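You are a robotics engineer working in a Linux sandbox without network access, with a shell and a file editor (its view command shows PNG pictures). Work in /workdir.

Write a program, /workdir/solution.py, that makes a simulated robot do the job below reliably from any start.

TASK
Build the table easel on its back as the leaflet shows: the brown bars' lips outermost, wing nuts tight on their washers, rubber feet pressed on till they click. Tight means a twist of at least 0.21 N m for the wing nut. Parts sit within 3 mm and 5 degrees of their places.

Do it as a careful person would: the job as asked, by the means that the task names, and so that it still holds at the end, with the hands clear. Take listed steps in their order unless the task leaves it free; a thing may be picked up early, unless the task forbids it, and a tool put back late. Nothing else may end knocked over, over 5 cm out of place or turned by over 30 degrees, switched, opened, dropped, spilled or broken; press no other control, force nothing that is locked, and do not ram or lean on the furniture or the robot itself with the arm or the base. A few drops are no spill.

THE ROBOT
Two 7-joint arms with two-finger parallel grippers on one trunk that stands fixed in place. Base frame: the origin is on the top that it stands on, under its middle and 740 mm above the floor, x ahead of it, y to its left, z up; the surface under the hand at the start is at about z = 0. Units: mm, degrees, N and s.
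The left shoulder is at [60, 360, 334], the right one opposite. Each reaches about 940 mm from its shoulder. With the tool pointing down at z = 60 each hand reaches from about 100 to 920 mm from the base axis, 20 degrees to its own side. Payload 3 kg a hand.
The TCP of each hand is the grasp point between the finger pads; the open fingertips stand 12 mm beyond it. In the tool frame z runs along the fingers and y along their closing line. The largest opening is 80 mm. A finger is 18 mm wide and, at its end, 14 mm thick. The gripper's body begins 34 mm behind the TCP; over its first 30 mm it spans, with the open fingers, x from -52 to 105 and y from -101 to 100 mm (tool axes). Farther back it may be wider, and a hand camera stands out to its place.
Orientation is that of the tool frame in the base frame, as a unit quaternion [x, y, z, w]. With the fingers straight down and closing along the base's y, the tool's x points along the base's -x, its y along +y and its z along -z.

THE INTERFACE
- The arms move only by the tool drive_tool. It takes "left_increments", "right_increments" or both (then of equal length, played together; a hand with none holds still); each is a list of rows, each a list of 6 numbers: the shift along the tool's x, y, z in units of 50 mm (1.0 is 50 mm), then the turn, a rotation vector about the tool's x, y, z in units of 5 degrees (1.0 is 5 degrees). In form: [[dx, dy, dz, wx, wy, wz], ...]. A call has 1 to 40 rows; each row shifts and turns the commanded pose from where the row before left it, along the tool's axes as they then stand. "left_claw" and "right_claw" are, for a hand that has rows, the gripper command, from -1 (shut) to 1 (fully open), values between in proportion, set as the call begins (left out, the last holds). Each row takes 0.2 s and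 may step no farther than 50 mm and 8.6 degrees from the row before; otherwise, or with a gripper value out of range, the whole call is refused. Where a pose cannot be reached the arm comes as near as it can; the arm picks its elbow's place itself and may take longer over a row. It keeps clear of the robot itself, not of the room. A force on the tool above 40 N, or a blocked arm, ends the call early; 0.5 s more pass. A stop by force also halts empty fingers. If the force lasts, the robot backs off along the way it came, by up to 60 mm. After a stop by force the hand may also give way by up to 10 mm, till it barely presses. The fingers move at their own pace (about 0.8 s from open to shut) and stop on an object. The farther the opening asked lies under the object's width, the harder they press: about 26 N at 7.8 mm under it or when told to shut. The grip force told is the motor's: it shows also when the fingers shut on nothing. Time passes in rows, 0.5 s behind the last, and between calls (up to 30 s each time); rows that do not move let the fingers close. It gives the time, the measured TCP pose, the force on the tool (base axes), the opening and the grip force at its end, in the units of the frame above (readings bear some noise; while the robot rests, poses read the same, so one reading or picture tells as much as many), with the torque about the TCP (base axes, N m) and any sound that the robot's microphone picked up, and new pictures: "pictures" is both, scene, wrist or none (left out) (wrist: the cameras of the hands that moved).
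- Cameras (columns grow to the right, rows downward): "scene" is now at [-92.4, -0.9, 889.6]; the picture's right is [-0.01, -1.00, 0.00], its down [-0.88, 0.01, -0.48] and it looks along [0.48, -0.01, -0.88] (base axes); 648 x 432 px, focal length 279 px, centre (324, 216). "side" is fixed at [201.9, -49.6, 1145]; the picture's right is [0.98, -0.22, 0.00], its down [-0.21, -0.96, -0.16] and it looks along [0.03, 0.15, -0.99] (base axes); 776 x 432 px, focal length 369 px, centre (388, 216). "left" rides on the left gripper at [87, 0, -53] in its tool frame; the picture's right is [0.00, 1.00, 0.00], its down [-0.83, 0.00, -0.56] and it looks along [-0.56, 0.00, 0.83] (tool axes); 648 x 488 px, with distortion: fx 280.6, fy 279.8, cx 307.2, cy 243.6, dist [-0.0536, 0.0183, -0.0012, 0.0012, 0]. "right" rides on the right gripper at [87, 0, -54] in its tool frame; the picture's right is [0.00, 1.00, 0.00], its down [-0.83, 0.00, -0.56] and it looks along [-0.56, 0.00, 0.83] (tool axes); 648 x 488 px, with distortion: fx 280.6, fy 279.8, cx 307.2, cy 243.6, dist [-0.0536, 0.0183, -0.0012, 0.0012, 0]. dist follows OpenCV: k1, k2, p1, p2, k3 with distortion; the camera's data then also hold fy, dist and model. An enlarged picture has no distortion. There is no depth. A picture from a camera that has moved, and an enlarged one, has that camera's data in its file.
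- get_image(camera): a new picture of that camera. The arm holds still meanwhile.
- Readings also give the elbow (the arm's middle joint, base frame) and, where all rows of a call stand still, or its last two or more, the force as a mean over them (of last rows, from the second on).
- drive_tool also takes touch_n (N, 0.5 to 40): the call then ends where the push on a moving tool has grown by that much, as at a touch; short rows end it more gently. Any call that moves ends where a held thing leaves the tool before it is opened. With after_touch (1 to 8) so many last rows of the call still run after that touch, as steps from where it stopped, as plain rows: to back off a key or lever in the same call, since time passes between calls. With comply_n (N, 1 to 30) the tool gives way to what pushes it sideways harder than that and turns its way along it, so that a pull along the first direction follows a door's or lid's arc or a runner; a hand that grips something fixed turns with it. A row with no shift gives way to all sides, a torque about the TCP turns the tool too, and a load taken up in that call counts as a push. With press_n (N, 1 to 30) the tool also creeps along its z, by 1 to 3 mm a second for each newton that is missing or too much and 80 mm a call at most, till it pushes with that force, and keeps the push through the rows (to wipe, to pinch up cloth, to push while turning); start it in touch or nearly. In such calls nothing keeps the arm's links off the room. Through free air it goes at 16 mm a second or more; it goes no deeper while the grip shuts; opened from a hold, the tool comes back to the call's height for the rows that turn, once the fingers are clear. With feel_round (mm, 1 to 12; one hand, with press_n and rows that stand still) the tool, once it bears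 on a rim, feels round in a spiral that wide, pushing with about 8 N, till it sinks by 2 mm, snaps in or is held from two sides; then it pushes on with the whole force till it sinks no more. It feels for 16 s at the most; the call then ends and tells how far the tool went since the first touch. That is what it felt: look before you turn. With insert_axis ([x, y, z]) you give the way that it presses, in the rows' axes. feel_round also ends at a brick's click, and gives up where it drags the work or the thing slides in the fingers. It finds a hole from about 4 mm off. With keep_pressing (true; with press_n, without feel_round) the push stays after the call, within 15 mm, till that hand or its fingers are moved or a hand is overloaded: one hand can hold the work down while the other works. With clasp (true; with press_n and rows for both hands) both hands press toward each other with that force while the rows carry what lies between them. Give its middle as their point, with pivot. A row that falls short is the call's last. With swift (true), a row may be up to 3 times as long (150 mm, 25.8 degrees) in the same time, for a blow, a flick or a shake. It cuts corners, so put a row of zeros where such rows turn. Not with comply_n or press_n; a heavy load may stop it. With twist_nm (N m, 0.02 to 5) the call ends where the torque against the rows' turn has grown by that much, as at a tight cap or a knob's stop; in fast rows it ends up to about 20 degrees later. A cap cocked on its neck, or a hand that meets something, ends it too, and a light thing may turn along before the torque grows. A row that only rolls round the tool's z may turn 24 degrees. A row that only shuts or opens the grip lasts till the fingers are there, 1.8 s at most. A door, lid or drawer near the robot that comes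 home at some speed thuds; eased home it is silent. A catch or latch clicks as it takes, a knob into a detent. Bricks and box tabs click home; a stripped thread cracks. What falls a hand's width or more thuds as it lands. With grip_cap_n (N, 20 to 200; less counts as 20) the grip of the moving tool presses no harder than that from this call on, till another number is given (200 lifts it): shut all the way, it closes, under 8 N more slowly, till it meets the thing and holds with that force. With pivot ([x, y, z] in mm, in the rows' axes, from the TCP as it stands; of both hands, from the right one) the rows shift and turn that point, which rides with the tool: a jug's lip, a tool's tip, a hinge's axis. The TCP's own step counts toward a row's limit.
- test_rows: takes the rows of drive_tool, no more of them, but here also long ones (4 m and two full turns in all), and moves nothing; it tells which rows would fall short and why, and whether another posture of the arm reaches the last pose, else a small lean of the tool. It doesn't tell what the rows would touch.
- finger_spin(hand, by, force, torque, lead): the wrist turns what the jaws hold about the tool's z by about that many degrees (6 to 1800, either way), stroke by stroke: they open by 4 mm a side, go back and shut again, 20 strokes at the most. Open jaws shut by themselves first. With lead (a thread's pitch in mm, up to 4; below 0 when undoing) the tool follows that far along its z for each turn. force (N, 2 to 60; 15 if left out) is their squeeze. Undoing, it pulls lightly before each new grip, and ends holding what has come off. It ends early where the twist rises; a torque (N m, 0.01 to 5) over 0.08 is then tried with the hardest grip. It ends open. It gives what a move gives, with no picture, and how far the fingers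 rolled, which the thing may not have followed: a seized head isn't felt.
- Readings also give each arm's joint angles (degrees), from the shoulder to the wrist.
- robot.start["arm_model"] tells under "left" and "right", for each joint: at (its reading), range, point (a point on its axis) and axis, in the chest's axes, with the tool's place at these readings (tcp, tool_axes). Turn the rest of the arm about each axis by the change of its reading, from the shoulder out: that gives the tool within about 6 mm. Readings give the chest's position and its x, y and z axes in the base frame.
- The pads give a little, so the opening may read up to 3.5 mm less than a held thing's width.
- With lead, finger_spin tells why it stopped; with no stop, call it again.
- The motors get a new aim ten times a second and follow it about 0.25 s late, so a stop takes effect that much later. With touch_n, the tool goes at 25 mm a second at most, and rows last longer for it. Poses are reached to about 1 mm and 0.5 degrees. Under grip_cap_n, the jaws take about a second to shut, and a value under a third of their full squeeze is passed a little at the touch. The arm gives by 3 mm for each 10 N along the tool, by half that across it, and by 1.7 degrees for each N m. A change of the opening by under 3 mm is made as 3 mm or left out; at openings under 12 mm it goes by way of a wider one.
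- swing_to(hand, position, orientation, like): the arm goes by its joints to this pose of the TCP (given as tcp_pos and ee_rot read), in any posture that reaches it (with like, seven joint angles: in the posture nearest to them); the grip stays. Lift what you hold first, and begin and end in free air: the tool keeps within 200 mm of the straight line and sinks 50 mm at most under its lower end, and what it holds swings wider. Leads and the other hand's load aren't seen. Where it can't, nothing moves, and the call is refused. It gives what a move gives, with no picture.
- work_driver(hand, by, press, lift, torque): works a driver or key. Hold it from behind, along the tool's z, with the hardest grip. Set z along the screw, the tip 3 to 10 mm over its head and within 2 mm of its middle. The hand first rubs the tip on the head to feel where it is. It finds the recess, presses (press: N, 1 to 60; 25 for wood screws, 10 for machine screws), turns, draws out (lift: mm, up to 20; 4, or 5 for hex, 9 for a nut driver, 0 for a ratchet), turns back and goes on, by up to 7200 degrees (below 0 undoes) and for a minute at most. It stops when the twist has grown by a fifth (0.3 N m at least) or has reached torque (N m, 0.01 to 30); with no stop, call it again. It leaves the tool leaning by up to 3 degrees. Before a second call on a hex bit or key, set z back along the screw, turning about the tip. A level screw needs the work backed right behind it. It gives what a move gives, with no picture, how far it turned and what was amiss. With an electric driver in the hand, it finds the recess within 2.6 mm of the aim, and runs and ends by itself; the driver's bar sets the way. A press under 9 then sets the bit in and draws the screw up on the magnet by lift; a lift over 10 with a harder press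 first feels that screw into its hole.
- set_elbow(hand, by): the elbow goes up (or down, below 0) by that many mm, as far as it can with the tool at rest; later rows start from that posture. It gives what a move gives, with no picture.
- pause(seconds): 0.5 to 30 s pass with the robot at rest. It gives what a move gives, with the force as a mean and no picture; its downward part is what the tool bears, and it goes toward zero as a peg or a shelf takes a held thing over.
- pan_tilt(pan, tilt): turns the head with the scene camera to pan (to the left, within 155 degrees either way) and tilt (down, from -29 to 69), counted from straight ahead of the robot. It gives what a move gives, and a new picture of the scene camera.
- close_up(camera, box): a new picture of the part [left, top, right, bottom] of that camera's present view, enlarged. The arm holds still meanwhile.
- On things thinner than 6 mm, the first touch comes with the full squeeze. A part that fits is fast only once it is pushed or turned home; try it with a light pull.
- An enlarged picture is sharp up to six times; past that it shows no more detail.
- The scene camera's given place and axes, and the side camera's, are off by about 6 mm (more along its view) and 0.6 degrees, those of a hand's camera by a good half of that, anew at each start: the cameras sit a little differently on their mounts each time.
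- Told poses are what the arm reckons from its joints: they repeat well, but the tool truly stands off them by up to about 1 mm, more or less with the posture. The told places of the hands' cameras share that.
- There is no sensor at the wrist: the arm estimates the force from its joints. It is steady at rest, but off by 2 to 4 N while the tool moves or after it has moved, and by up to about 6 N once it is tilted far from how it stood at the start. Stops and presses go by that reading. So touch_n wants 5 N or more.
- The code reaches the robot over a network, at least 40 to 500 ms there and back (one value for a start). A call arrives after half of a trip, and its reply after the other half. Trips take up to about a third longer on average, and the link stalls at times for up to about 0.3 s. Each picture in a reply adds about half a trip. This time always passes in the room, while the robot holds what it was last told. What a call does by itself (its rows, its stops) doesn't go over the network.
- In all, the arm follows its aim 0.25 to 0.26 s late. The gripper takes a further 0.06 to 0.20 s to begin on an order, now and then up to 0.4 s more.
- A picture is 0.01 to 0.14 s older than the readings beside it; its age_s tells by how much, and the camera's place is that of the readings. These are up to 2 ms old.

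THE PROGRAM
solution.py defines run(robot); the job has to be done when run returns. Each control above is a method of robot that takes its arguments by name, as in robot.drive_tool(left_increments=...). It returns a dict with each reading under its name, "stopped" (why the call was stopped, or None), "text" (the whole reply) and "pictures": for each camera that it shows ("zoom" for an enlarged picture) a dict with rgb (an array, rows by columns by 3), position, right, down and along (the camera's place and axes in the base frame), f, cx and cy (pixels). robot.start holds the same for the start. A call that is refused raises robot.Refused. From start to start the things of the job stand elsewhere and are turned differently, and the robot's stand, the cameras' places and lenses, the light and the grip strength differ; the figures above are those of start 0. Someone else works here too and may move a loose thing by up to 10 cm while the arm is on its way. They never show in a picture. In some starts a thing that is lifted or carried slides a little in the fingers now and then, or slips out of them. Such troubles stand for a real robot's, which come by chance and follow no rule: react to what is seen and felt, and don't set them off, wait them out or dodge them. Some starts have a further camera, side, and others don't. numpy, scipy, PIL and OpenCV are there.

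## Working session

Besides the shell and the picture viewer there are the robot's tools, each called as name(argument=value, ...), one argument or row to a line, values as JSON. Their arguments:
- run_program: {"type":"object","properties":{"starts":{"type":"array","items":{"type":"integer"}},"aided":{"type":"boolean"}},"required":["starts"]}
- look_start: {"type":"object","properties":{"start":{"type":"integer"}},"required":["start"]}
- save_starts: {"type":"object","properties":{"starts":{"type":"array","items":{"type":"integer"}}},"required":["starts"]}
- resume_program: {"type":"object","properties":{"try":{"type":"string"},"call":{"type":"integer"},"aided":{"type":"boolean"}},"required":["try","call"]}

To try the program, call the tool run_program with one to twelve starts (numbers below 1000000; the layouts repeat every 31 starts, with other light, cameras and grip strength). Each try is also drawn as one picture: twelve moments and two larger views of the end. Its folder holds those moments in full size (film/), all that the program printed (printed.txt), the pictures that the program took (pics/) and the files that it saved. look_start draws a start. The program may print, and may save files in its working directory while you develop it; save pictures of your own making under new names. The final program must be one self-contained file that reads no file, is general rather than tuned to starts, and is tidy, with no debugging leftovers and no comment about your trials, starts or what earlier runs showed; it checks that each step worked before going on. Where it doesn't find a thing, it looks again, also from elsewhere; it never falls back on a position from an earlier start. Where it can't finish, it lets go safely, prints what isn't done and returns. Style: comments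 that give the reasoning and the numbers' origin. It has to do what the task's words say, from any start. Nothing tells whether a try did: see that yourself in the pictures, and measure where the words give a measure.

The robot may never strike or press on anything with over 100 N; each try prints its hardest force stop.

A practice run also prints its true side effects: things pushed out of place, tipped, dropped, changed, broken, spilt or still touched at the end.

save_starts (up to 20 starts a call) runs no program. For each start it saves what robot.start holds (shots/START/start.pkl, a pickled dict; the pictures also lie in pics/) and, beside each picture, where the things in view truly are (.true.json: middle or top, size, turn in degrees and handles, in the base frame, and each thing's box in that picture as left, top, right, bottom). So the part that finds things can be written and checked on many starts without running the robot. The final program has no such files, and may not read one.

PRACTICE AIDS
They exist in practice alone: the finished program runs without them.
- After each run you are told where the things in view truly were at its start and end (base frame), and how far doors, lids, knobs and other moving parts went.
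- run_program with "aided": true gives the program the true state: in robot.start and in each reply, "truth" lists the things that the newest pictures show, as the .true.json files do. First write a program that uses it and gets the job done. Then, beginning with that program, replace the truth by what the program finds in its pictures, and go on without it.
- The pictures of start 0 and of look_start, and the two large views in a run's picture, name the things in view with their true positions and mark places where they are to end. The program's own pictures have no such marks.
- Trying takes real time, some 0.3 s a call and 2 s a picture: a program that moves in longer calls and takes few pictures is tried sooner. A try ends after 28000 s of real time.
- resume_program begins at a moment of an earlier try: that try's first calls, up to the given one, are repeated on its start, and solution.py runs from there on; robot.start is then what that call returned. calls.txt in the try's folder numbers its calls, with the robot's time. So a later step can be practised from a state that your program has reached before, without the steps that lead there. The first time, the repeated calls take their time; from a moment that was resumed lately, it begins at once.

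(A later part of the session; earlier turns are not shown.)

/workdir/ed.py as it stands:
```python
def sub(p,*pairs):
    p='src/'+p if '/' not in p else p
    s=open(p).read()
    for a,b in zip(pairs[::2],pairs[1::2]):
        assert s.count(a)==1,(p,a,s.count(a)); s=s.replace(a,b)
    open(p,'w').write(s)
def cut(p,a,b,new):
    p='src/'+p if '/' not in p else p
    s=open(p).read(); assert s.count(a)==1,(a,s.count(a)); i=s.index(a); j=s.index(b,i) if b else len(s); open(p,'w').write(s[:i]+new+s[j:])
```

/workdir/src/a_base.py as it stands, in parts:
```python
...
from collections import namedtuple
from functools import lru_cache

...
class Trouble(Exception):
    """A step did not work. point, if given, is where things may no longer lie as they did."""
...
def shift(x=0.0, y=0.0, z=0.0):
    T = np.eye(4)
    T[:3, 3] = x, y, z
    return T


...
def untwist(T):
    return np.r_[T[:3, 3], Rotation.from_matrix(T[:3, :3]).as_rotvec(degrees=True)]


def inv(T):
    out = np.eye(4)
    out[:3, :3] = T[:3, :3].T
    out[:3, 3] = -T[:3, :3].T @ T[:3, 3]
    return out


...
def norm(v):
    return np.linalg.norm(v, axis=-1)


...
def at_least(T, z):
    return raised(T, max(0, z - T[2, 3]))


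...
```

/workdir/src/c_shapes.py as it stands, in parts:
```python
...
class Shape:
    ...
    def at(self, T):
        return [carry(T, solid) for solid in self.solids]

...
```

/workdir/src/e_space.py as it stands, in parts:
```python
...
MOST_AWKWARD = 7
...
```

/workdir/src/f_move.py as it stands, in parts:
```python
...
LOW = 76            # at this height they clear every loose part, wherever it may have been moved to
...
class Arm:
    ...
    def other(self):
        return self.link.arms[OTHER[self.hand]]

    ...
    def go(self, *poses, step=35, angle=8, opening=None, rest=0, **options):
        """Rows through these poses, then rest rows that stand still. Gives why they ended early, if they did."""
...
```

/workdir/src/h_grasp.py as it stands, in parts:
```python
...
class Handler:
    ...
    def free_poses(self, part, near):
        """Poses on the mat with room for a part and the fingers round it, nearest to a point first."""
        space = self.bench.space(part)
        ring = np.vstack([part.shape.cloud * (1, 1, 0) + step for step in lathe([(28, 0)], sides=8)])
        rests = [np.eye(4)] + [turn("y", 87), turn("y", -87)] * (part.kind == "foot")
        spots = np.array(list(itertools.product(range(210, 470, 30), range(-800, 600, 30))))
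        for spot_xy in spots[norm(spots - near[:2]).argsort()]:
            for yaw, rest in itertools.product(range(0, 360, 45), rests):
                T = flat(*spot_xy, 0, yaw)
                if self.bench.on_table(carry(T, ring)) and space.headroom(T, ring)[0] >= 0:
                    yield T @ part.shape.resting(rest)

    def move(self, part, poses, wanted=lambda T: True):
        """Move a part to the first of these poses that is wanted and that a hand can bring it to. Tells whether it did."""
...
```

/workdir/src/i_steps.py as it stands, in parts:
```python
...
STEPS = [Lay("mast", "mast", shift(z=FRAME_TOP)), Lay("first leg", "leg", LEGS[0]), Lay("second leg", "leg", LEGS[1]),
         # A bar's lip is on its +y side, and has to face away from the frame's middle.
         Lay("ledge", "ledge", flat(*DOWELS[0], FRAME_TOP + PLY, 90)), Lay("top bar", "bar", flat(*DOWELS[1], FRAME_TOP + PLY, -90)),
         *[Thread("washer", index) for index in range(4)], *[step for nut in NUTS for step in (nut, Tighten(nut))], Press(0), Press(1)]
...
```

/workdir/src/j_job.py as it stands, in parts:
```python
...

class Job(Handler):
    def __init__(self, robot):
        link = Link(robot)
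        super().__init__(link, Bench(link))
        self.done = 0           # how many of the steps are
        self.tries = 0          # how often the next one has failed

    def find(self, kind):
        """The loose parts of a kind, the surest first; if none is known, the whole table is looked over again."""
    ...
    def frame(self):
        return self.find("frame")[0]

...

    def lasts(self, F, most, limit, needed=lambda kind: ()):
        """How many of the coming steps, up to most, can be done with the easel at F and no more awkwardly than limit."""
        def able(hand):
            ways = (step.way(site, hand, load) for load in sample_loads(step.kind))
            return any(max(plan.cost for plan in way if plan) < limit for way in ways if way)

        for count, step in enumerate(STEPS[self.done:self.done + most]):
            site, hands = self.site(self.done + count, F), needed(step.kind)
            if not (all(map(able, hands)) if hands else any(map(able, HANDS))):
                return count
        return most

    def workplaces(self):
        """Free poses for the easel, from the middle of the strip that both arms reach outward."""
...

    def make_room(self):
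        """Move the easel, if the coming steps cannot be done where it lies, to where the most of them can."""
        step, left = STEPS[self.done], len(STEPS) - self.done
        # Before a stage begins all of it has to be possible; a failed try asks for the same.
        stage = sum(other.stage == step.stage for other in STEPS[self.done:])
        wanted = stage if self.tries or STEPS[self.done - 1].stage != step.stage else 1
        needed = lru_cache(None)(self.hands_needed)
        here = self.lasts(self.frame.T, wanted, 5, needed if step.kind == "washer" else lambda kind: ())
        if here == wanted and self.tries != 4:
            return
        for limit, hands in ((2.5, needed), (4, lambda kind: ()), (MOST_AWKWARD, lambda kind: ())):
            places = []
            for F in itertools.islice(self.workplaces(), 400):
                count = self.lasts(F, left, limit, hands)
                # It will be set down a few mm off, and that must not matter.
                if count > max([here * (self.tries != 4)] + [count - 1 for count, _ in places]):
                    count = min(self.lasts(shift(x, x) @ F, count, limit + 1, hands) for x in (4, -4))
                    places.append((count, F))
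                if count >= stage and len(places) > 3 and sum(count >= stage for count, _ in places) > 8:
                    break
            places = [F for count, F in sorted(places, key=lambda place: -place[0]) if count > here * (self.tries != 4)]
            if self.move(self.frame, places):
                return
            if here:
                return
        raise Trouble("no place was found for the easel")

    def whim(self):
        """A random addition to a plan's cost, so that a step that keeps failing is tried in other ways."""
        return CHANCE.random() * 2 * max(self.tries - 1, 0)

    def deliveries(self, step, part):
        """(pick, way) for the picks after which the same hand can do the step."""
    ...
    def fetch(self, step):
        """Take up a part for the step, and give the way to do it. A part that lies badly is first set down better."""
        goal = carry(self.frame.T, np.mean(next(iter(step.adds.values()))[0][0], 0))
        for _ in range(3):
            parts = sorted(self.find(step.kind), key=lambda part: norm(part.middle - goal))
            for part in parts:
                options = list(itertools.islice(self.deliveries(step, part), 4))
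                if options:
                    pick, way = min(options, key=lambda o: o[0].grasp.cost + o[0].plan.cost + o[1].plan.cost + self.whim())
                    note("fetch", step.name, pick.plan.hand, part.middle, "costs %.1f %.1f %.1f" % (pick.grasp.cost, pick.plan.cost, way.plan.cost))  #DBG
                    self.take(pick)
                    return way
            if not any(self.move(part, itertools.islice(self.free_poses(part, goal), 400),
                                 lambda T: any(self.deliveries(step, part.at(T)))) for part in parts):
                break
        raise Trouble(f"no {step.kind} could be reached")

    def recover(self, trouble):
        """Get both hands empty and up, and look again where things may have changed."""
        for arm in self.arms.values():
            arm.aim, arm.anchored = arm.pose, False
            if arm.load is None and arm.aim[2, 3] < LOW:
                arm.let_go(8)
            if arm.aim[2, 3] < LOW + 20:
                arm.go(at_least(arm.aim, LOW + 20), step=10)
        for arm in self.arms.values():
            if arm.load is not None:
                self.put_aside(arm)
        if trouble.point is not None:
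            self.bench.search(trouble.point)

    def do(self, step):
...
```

```bash
cd /workdir && python - <<'E'
from ed import *
sub('h_grasp.py','itertools.product(range(210, 470, 30), range(-800, 600, 30))','itertools.product(range(210, 470, 40), range(-800, 600, 40))')
sub('j_job.py','''            if not any(self.move(part, itertools.islice(self.free_poses(part, goal), 400),
                                 lambda T: any(self.deliveries(step, part.at(T)))) for part in parts):''',
'''            if not any(self.move(part, itertools.islice(self.free_poses(part, (goal + part.middle) / 2 + (80, 0, 0)), 600),
                                 lambda T: any(self.deliveries(step, part.at(T)))) for part in parts):''',
'''            if arm.aim[2, 3] < LOW + 20:
                arm.go(at_least(arm.aim, LOW + 20), step=10)
''','''            if arm.aim[2, 3] < LOW + 14:
                with suppress(Trouble):     # as far as it gets will do
                    arm.go(at_least(arm.aim, LOW + 14), step=10)
''')
cut('j_job.py','''    def make_room(self):''','''    def whim(self)''','''    def make_room(self):
        """Move the easel, if the coming steps cannot be done where it lies, to where the most of them can."""
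        step, left, now = STEPS[self.done], len(STEPS) - self.done, self.frame.T
        stage = sum(other.stage == step.stage for other in STEPS[self.done:])
        # Before a stage begins all of it should be possible; later the next step will do.
        wanted = stage if STEPS[self.done - 1].stage != step.stage else 1
        needed = lru_cache(None)(self.hands_needed)
        here = self.lasts(now, wanted, 5, needed if step.kind == "washer" else any_hand)
        stuck = self.tries == 4     # a step that has failed so often is tried in another place
        if here == wanted and not stuck:
            return
        for limit, hands in ((2.5, needed), (4.5, any_hand), (MOST_AWKWARD, any_hand)):
            places, best = [], 0 if stuck else here
            for F in itertools.islice(self.workplaces(), 400):
                count = self.lasts(F, left, limit, hands) if norm(untwist(inv(now) @ F)) > 25 else 0
                if count > max(best - 2, 0 if stuck else here):
                    # It will be set down a few mm off, and that must not matter.
                    count = self.lasts(shift(4, 4) @ F, self.lasts(shift(-4, -4) @ F, count, limit + 1, hands), limit + 1, hands)
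                    places += [(count, F)] * (count > (0 if stuck else here))
                    best = max(best, count)
                if best >= min(left, stage + 6) or sum(count >= stage for count, _ in places) > 5:
                    break
            if self.move(self.frame, [F for _, F in sorted(places, key=lambda place: -place[0])]) or here:
                return
        raise Trouble("no place was found for the easel")

''')
sub('j_job.py','def lasts(self, F, most, limit, needed=lambda kind: ()):','def lasts(self, F, most, limit, needed):','class Job(Handler):','''def any_hand(kind):
    return ()


class Job(Handler):''')
sub('a_base.py','from functools import lru_cache','from contextlib import suppress\nfrom functools import lru_cache')
E
(python dry.py 0 | cut -c1-400 & python dry.py 6 | cut -c1-400; wait)
```

```text
While standing back, the right arm found no way.
While standing back, the right arm could not draw back.
6 done 7 the right arm found no way cpu 24 {'rows': 725, 'swing': 20} [frame r 225,80,-90] l l l r l [frame r 200,120,150] l l [frame r 225,80,-120] r! <the right arm fell short or met something> <the right arm found no way> <the right arm found no way> <the right arm found no way> <the right arm found no way> <the right arm found no way> <the right arm found no way> <the right arm found no way>
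0 done 17 no foot could be reached cpu 149 {'rows': 1658, 'swing': 23} [frame r 300,40,29] l l l r r l l l r! [frame l 300,80,59] r r r r r l! <no nut could be reached> <no nut could be reached> <no nut could be reached> <no nut could be reached> [frame l 300,80,29] r l [frame l 275,80,-90] <no foot could be reached> <no foot could be reached> <no foot could be reached> <no foot could be reached> 
```

```bash
cd /workdir && ls && wc -l src/*
```

```text
build.py
d0.txt
d1.txt
dbg.py
dry.py
ed.py
ex
fix0.pkl
fix_r0.pkl
fixes023.pkl
lay.py
mont.py
p0.prof
pics
runs
seat023.pkl
sh.py
shots
show.py
solution.py
src
start0
t.py
t2.py
t3.py
t4.py
t5.py
t6.py
t7.py
t8.py
t9.py
t_bundle.py
   107 src/a_base.py
   134 src/b_arm.py
   122 src/c_shapes.py
   339 src/d_view.py
   124 src/e_space.py
   278 src/f_move.py
   207 src/g_bench.py
   224 src/h_grasp.py
   404 src/i_steps.py
   188 src/j_job.py
  2127 total
```

```bash
cd /workdir && cat src/a_base.py src/b_arm.py src/c_shapes.py
```

```text
import itertools
from collections import namedtuple
from contextlib import suppress
from functools import lru_cache

import cv2
import numpy as np
from scipy import ndimage
from scipy.optimize import least_squares
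from scipy.spatial import ConvexHull
from scipy.spatial.transform import Rotation

HANDS = ("left", "right")
OTHER = {"left": "right", "right": "left"}


class Trouble(Exception):
    """A step did not work. point, if given, is where things may no longer lie as they did."""

    def __init__(self, reason, point=None):
        super().__init__(reason)
        self.point = point


# ---------------------------------------------------------------- poses
# A pose is a 4 x 4 matrix; lengths are in mm and angles in degrees.

def shift(x=0.0, y=0.0, z=0.0):
    T = np.eye(4)
    T[:3, 3] = x, y, z
    return T


def turn(axis, angle):
    i, j = {"x": (1, 2), "y": (2, 0), "z": (0, 1)}[axis]
    c, s = np.cos(np.radians(angle)), np.sin(np.radians(angle))
    T = np.eye(4)
    T[i, i], T[i, j], T[j, i], T[j, j] = c, -s, s, c
    return T


def twist(v):
    """The pose for a shift v[:3] and a rotation vector v[3:]."""
    T = shift(*v[:3])
    T[:3, :3] = Rotation.from_rotvec(v[3:], degrees=True).as_matrix()
    return T


def untwist(T):
    return np.r_[T[:3, 3], Rotation.from_matrix(T[:3, :3]).as_rotvec(degrees=True)]


def inv(T):
    out = np.eye(4)
    out[:3, :3] = T[:3, :3].T
    out[:3, 3] = -T[:3, :3].T @ T[:3, 3]
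    return out


def carry(T, points):
    return np.asarray(points, float) @ T[:3, :3].T + T[:3, 3]


def flat(x, y, z=0.0, yaw=0.0):
    return shift(x, y, z) @ turn("z", yaw)


def heading(v):
    return np.degrees(np.arctan2(v[1], v[0]))


def wrap(angle):
    return (angle + 180) % 360 - 180


def norm(v):
    return np.linalg.norm(v, axis=-1)


def down(point, yaw, tilt=0.0):
    """Tool pose with the fingers down and the camera's side toward yaw; tilt raises that side."""
    return flat(*point, yaw) @ turn("x", 180) @ turn("y", tilt)


def raised(T, by):
    return shift(z=by) @ T


def at_least(T, z):
    return raised(T, max(0, z - T[2, 3]))


def lean(T):
    """How far T's z axis is from upright."""
    return np.degrees(np.arccos(np.clip(T[2, 2], -1, 1)))


def between(A, B, step, angle):
    """Poses on the straight way from A to B, B included, no farther apart than step and angle."""
    way, spin = B[:3, 3] - A[:3, 3], untwist(inv(A) @ B)[3:]
    count = max(1, int(np.ceil(max(norm(way) / step, norm(spin) / angle) - 1e-6)))
    shares = np.arange(1, count + 1)[:, None] / count
    poses = np.tile(A, (count, 1, 1))
    poses[:, :3, :3] = A[:3, :3] @ Rotation.from_rotvec(shares * spin, degrees=True).as_matrix()
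    poses[:, :3, 3] += shares * way
    return list(poses)


# ---------------------------------------------------------------- the arms
# Link lengths and joint ranges are those of robot.start["arm_model"], put in Denavit-Hartenberg
# form (a, d, alpha). A joint reading r stands for the angle SIGN * r + ZERO.

SHOULDER = {"left": np.array([60.0, 360, 334]), "right": np.array([60.0, -360, 334])}
SIGN = {"left": np.array([-1, 1, -1, -1, -1, -1, -1]), "right": np.array([1, 1, 1, -1, 1, -1, 1])}
ZERO = {"left": np.array([0, 0, 0, 0, 0, 180, -45]), "right": np.array([0, 0, 0, 0, 0, 180, 45])}
LINKS = np.array([turn("x", alpha) @ shift(a, 0, d) for a, d, alpha in [
    (0, 0, 0), (0, 0, -90), (0, 316, 90), (82.5, 0, 90), (-82.5, 384, -90), (0, 0, 90), (88, 0, 90)]])
TOOL = {"left": flat(0, 0, 207, -135), "right": flat(0, 0, 207, 135)}
RANGE = np.array([[-164, 164], [-99, 99], [-164, 164], [-174, -6], [-164, 164], [1, 213], [-164, 164]])

# Balls (x, y, z, radius) that fill the seven links and the hand, each in its own frame.
BALLS = [
    [(0, -70, 0, 58), (0, -30, 0, 60), (0, 0, -70, 60), (0, 0, -120, 60), (0, 0, -170, 60)],
    [(0, 0, 30, 60), (0, 0, 70, 58), (0, -70, 0, 58), (0, -120, 0, 58), (0, -170, 0, 58)],
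    [(0, 0, -60, 55), (0, 0, -100, 60), (80, 55, 0, 55), (80, 20, 0, 55)],
    [(0, 0, 20, 55), (0, 0, 55, 55), (-80, 95, 0, 58), (-80, 60, 0, 55)],
    [(0, 0, -260, 56), (0, 0, -220, 55), (0, 50, -180, 42), (0, 80, -130, 30), (0, 88, -80, 30), (0, 35, 0, 50), (0, 78, 0, 50)],
    [(0, 0, 5, 50), (86, 35, 0, 47), (86, -10, 0, 47)],
    [(0, 0, 70, 46), (35, 35, 82, 30), (55, 55, 84, 25)],
    [(0, y, z, 24) for y in (-80, -48, -16, 16, 48, 80) for z in (-54, -86)]
    + [(88, 0, -63, 21), (55, 0, -80, 14), (-40, 0, -62, 23)],
]
BALL_LINK = np.array([i for i, link in enumerate(BALLS) for _ in link])
BALL_AT = np.array([ball for link in BALLS for ball in link], float)
# What never moves: the two arms' plinths and the camera mast between them with its clamp.
FIXED = np.array(
    [(60 + x, side + y, z, r) for side in (360, -360)
     for x, y, z, r in [(0, 0, 35, 74), (0, 0, 95, 68), (-60, 45, 20, 60), (-60, -45, 20, 60), (-70, 0, 65, 62)]]
    + [(0, 0, 25, 48), (0, 0, 70, 42), (40, 0, 110, 30), (-5, 0, 115, 36), (-70, 0, 120, 38)]
    + [(-10 - 0.25 * rise, 0, 150 + rise, 26) for rise in range(0, 760, 38)], float)


def link_frames(hand, q):
    """Frames of the seven links and of the tool for the postures q: (n, 8, 4, 4)."""
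    q = np.radians(np.atleast_2d(q))
    joints = np.zeros(q.shape + (4, 4))
    joints[..., 0, 0] = joints[..., 1, 1] = np.cos(q)
    joints[..., 1, 0] = np.sin(q)
    joints[..., 0, 1] = -joints[..., 1, 0]
    joints[..., 2, 2] = joints[..., 3, 3] = 1
    steps, frames = LINKS @ joints, np.empty((len(q), 8, 4, 4))
    T = shift(*SHOULDER[hand])
    for i in range(7):
        T = frames[:, i] = T @ steps[:, i]
    frames[:, 7] = T @ TOOL[hand]
    return frames


def solve_arm(hand, T):
    """All postures that reach T, in closed form for every third degree of the last joint.

    The last joint fixes the wrist centre, whose distance from the shoulder gives the elbow's bend;
    the forearm lies square to the sixth axis (two ways), and the shoulder follows (two ways).
    """
    def dot(a, b):
        return (a * b).sum(-1, keepdims=True)

    x7, y7, z7, centre = (T @ inv(TOOL[hand]))[:3].T
    q7 = np.radians(np.repeat(np.arange(-162, 163, 3.0), 4))[:, None]
    wrist_way = np.resize([1, 1, -1, -1], len(q7))[:, None]
    shoulder_way = np.resize([1, -1], len(q7))[:, None]
    x6, z6 = np.cos(q7) * x7 - np.sin(q7) * y7, np.sin(q7) * x7 + np.cos(q7) * y7
    reach = centre - 88 * x6 - SHOULDER[hand]
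    upper, fore, offset = 316, 384, 82.5
    a, b = upper * fore - offset ** 2, offset * (upper + fore)
    with np.errstate(invalid="ignore", divide="ignore"):
        spare = dot(reach, reach) - upper ** 2 - fore ** 2 - 2 * offset ** 2
        q4 = -np.arccos(spare / 2 / np.hypot(a, b)) - np.arctan2(b, a)
        s, c = np.sin(q4), np.cos(q4)
        across, along = upper * s + offset * c - offset, upper * c - offset * s + fore
        u, v = dot(x6, reach), -dot(z7, reach)
        q6 = np.arctan2(u, v) + wrist_way * np.arccos(along / np.hypot(u, v))
        z5, x5 = np.sin(q6) * x6 - np.cos(q6) * z7, np.cos(q6) * x6 + np.sin(q6) * z7
        x4 = (reach - along * z5) / across
        q5 = np.arctan2(dot(x4, z6), dot(x4, x5))
        z3, x3 = s * x4 + c * z5, c * x4 - s * z5
        q2 = shoulder_way * np.arccos(z3[:, 2:])
        q1 = np.arctan2(shoulder_way * z3[:, 1:2], shoulder_way * z3[:, :1])
        x2 = np.c_[np.cos(q2) * np.cos(q1), np.cos(q2) * np.sin(q1), -np.sin(q2)]
        q3 = np.arctan2(dot(x3, np.c_[-np.sin(q1), np.cos(q1), 0 * q1]), dot(x3, x2))
        q = np.degrees(np.c_[q1, q2, q3, q4, q5, q6, q7])
        q[:, 5] = (q[:, 5] + 70) % 360 - 70
    return q[((q >= RANGE[:, 0]) & (q <= RANGE[:, 1])).all(1)]


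def glide(hand, q, poses):
    """The postures that rows through these poses lead to: the arm moves its joints the least it can."""
    path = [np.array(q, float)]
    frames = link_frames(hand, q)[0]
    for T in [T for A, B in zip([frames[7]] + list(poses), poses) for T in between(A, B, 25, 8)]:
        for _ in range(6):
            axes, arms = frames[:7, :3, 2], frames[7, :3, 3] - frames[:7, :3, 3]
            J = np.r_[np.cross(axes, arms).T / 200, axes.T]     # 200 mm weigh as much as a radian
            R = T[:3, :3] @ frames[7, :3, :3].T
            miss = np.r_[(T[:3, 3] - frames[7, :3, 3]) / 200, (R - R.T)[[2, 0, 1], [1, 2, 0]] / 2]
            step = np.degrees(J.T @ np.linalg.solve(J @ J.T + 1e-3 * np.eye(6), miss))
            path.append(path[-1] + step / max(1, abs(step).max() / 10))
            frames = link_frames(hand, path[-1])[0]
            if abs(step).max() < 10 and norm(J @ np.radians(step) - miss) < 0.005:
                break
        else:
            path.append(RANGE[:, 1] + 1.0)      # by a singular posture the joints would race; that counts as out of range
        if ((path[-1] < RANGE[:, 0]) | (path[-1] > RANGE[:, 1])).any():
            break


def awkwardness(q):
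    """0 for a plain elbow-up posture; grows with twisted links, a long reach and near the joints' ends."""
    room = np.minimum(q - RANGE[:, 0], RANGE[:, 1] - q)
    wanted = np.array([20, 12, 20, 8, 20, 15, 15])
    return (6 * (np.maximum(0, 1 - room / wanted) ** 2).sum(-1) + (np.maximum(0, q[..., 3] + 95) / 25) ** 2
            + (q[..., 2] / 50) ** 2 + (q[..., 4] / 70) ** 2 + (q[..., 0] / 130) ** 2)


def arm_balls(frames):
    """The centres (n, m, 3) of an arm's balls."""
    F = frames[:, BALL_LINK]
    return (F[..., :3, :3] @ BALL_AT[:, :3, None])[..., 0] + F[..., :3, 3]


def arms_apart(hand, path, beside):
    """Least distance between an arm in any of these postures and the other in the posture beside."""
    return gap(arm_balls(link_frames(hand, path)), BALL_AT[:, 3], arm_balls(link_frames(OTHER[hand], beside)), BALL_AT[:, 3]).min()


def gap(a, ra, b, rb):
    """Least distance between two sets of balls, for each posture."""
    squares = (a * a).sum(-1)[..., None] + (b * b).sum(-1)[..., None, :] - 2 * a @ np.swapaxes(b, -1, -2)
    return (np.sqrt(np.maximum(squares, 0)) - ra[:, None] - rb).min((-2, -1))


# ---------------------------------------------------------------- the parts
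# Sizes are those of the kit, measured in the hand cameras' pictures. Every part has z up and its
# origin on its underside, midway between its holes.

class Shape:
    """A part as convex solids, with points along the edges that a camera can find.

    solids: (corners, ink), with no ink for mere bulk; rings: (pose, radius, ink within), rims that
    face along the pose's z.
    """

    def __init__(self, solids, rings=()):
        self.solids = [np.array(corners, float) for corners, _ in solids]
        self.inks = [ink for _, ink in solids]
        self.colour = self.inks[0]
        self.corners = np.vstack(self.solids)
        self.middle = (self.corners.min(0) + self.corners.max(0)) / 2
        self.radius = norm(self.corners - self.middle).max()
        self.faces, rows = [], []
        for index, corners in enumerate(self.solids):
            hull = ConvexHull(corners)
            self.faces.append(np.unique(hull.equations.round(5), axis=0))
            normal = hull.equations[:, :3]
            for i, j in [(i, j) for i, near in enumerate(hull.neighbors) for j in near if i < j]:
                if self.inks[index] and normal[i] @ normal[j] < 0.9999:
                    a, b = corners[np.intersect1d(hull.simplices[i], hull.simplices[j])]
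                    count = int(min(norm(b - a) / 2, 5) + norm(b - a) / 12 + 0.6)
                    lower, upper = sorted((normal[i], normal[j]), key=lambda face: face[2])
                    rows += [(a + (b - a) * (k + 0.5) / count, (b - a) / norm(b - a), upper, lower,
                              index, self.inks[index]) for k in range(count)]
        for (T, radius, ink), angle in itertools.product(rings, range(0, 360, 15)):
            out, along, up = (T @ turn("z", angle))[:3, :3].T
            rows.append((T[:3, 3] + radius * out, along, up, -out, -1, ink))
        self.point, self.along, self.face_a, self.face_b, self.solid, self.ink = map(np.array, zip(*rows))
        self.brim = (self.face_a[:, 2] > 0.99) & (abs(self.face_b[:, 2]) < 0.01) & (self.ink == "wood")
        self.cloud = np.vstack([self.point, self.corners])

    def at(self, T):
        return [carry(T, solid) for solid in self.solids]

    def resting(self, T=np.eye(4)):
        """The pose in which the part, turned by T, rests on z = 0 with its middle over the origin."""
        return shift(*-carry(T, self.middle)[:2], -carry(T, self.corners)[:, 2].min()) @ T


def block(x0, x1, y0, y1, z0, z1):
    return list(itertools.product((x0, x1), (y0, y1), (z0, z1)))


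def lathe(profile, T=np.eye(4), sides=24):
    """Corners of a round solid about T's z axis; profile lists (radius, height)."""
    angles = np.arange(sides) * 2 * np.pi / sides
    return carry(T, [(r * np.cos(a), r * np.sin(a), z) for r, z in profile for a in angles])


FRAME_TOP, PLY = 14.0, 12.0                 # thickness of the frame, and of the sticks and bars
STUD_TOP, DOWEL_TOP = 50.0, 22.0
BAR_TOP = FRAME_TOP + 2 * PLY
DOWELS = np.array([(-87.5, 0), (87.5, 0)])  # the frame's x runs from the long cross bar to the short one
STUDS = np.array([(-87.5, 75), (-87.5, -75), (87.5, 37), (87.5, -37)])
LEG_SPAN = norm(STUDS[2] - STUDS[0])
PEG_ROOT, PEG_TIP = -LEG_SPAN / 2 - 55, -LEG_SPAN / 2 - 69
WASHER_THICK, NUT_BOSS, FOOT_LONG = 1.6, 8.0, 20.0
BOARD_TOP, PERCH_TOP = 9.0, 17.0
PERCHES = np.array([(x, -48, PERCH_TOP) for x in (-78, -26, 26, 78)])       # where the washers lie on the board
STUD_PROFILE = [(3, 39), (3, STUD_TOP - 1.3), (2, STUD_TOP)]


def drilled(solids, span):
    return Shape(solids, [(shift(side * span / 2, 0, PLY), 3.55, "hole") for side in (1, -1)])


def lipped(half, span, lip_half, lip_top):
    """A brown bar; its pale lip stands along the edge at +y."""
    return drilled([(block(-half, half, -12, 12, 0, PLY), "wood"),
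                    (block(-lip_half, lip_half, 4, 12, PLY, lip_top), "pale")], span)


def wing(side):
    outline = [(5, 1.6), (11, 4), (16.1, 10.3), (15.2, 16), (13.6, 17.7), (9.2, 17.7), (4.7, 8)]
    return [(side * x, y, z) for x, z in outline for y in (-1.5, 1.5)]


SHAPES = {
    "frame": Shape(
        [(block(-99.5, -75.5, -90, 90, 0, FRAME_TOP), "wood"), (block(75.5, 99.5, -52, 52, 0, FRAME_TOP), "wood"),
         (block(-75.5, 75.5, -11, 11, 0, FRAME_TOP), "wood")]
        + [(lathe([(3, FRAME_TOP), (3, DOWEL_TOP)], shift(*d), 12), "hole") for d in DOWELS]
        + [(lathe(STUD_PROFILE, shift(*s), 12), "steel") for s in STUDS]),
    "mast": drilled([(block(-102.5, 162.5, -10, 10, 0, PLY) + block(177.5, 177.5, -5, 5, 0, PLY)[:4], "wood")], 175),
    "leg": drilled([(block(PEG_ROOT, LEG_SPAN / 2 + 18, -9, 9, 0, PLY), "wood"),
                    (lathe([(5, PEG_TIP), (5, PEG_ROOT)], shift(z=PLY / 2) @ turn("y", 90), 16), "wood")], LEG_SPAN),
    "ledge": lipped(92, 150, 45, 32),
    "bar": lipped(54, 74, 12, 24),
    # A washer's flank mirrors what it lies on, so only its top face shows.
    "washer": Shape([(lathe([(9, WASHER_THICK - 0.05), (9, WASHER_THICK)]), "grey")], [(shift(z=WASHER_THICK), 3.3, "rim")]),
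    "nut": Shape([(lathe([(6.9, 0), (5.6, NUT_BOSS)]), "brass"), (wing(1), "brass"), (wing(-1), "brass")],
                 [(shift(z=NUT_BOSS), 3.15, "rim")]),
    "foot": Shape([(lathe([(8, 0), (9, FOOT_LONG - 2), (7.7, FOOT_LONG)]), "black")]),     # its mouth is at z = 0
    "board": Shape([(block(-100, 100, -70, 70, 0, BOARD_TOP), "board")]
                   + [(block(x - 5, x + 5, y - 13, y + 13, BOARD_TOP, z), None) for x, y, z in PERCHES]),
    "stud": Shape([(lathe(STUD_PROFILE, sides=16), "steel")], [(shift(z=STUD_TOP), 2, "rim")]),
}
WOOD = ("frame", "mast", "leg", "ledge", "bar")
# The ways in which a loose part can lie, the plain one first.
RESTS = {**dict.fromkeys(WOOD + ("board", "washer"), [np.eye(4)]),
         "nut": [np.eye(4), turn("x", 114), turn("y", 47)],
         "foot": [np.eye(4), turn("y", 87), turn("y", 180)]}
TENT = np.array(block(0, 193, -210, 210, 0, 0)[::2] + [(96.5, y, 265) for y in (-210, 210)])    # a leaflet, stood up


def hand_solids(opening):
    """The pads, the fingers' shanks and the hand's body in the tool frame, a little oversize."""
    solids = [block(-20, 20, -102, 102, -100, -33)]
    for side in (1, -1):
        inner = opening / 2 - 0.4
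        pad = block(-9.6, 9.6, inner, inner + 15, -7.5, 12.5)
        shank = block(-9.6, 9.6, inner + 6, inner + 15.5, -7, -6) + block(-11.5, 11.5, inner + 10, inner + 27, -36, -22)
        solids += [np.array(pad) * (1, side, 1), np.array(shank) * (1, side, 1)]
    return [np.array(solid, float) for solid in solids]
```

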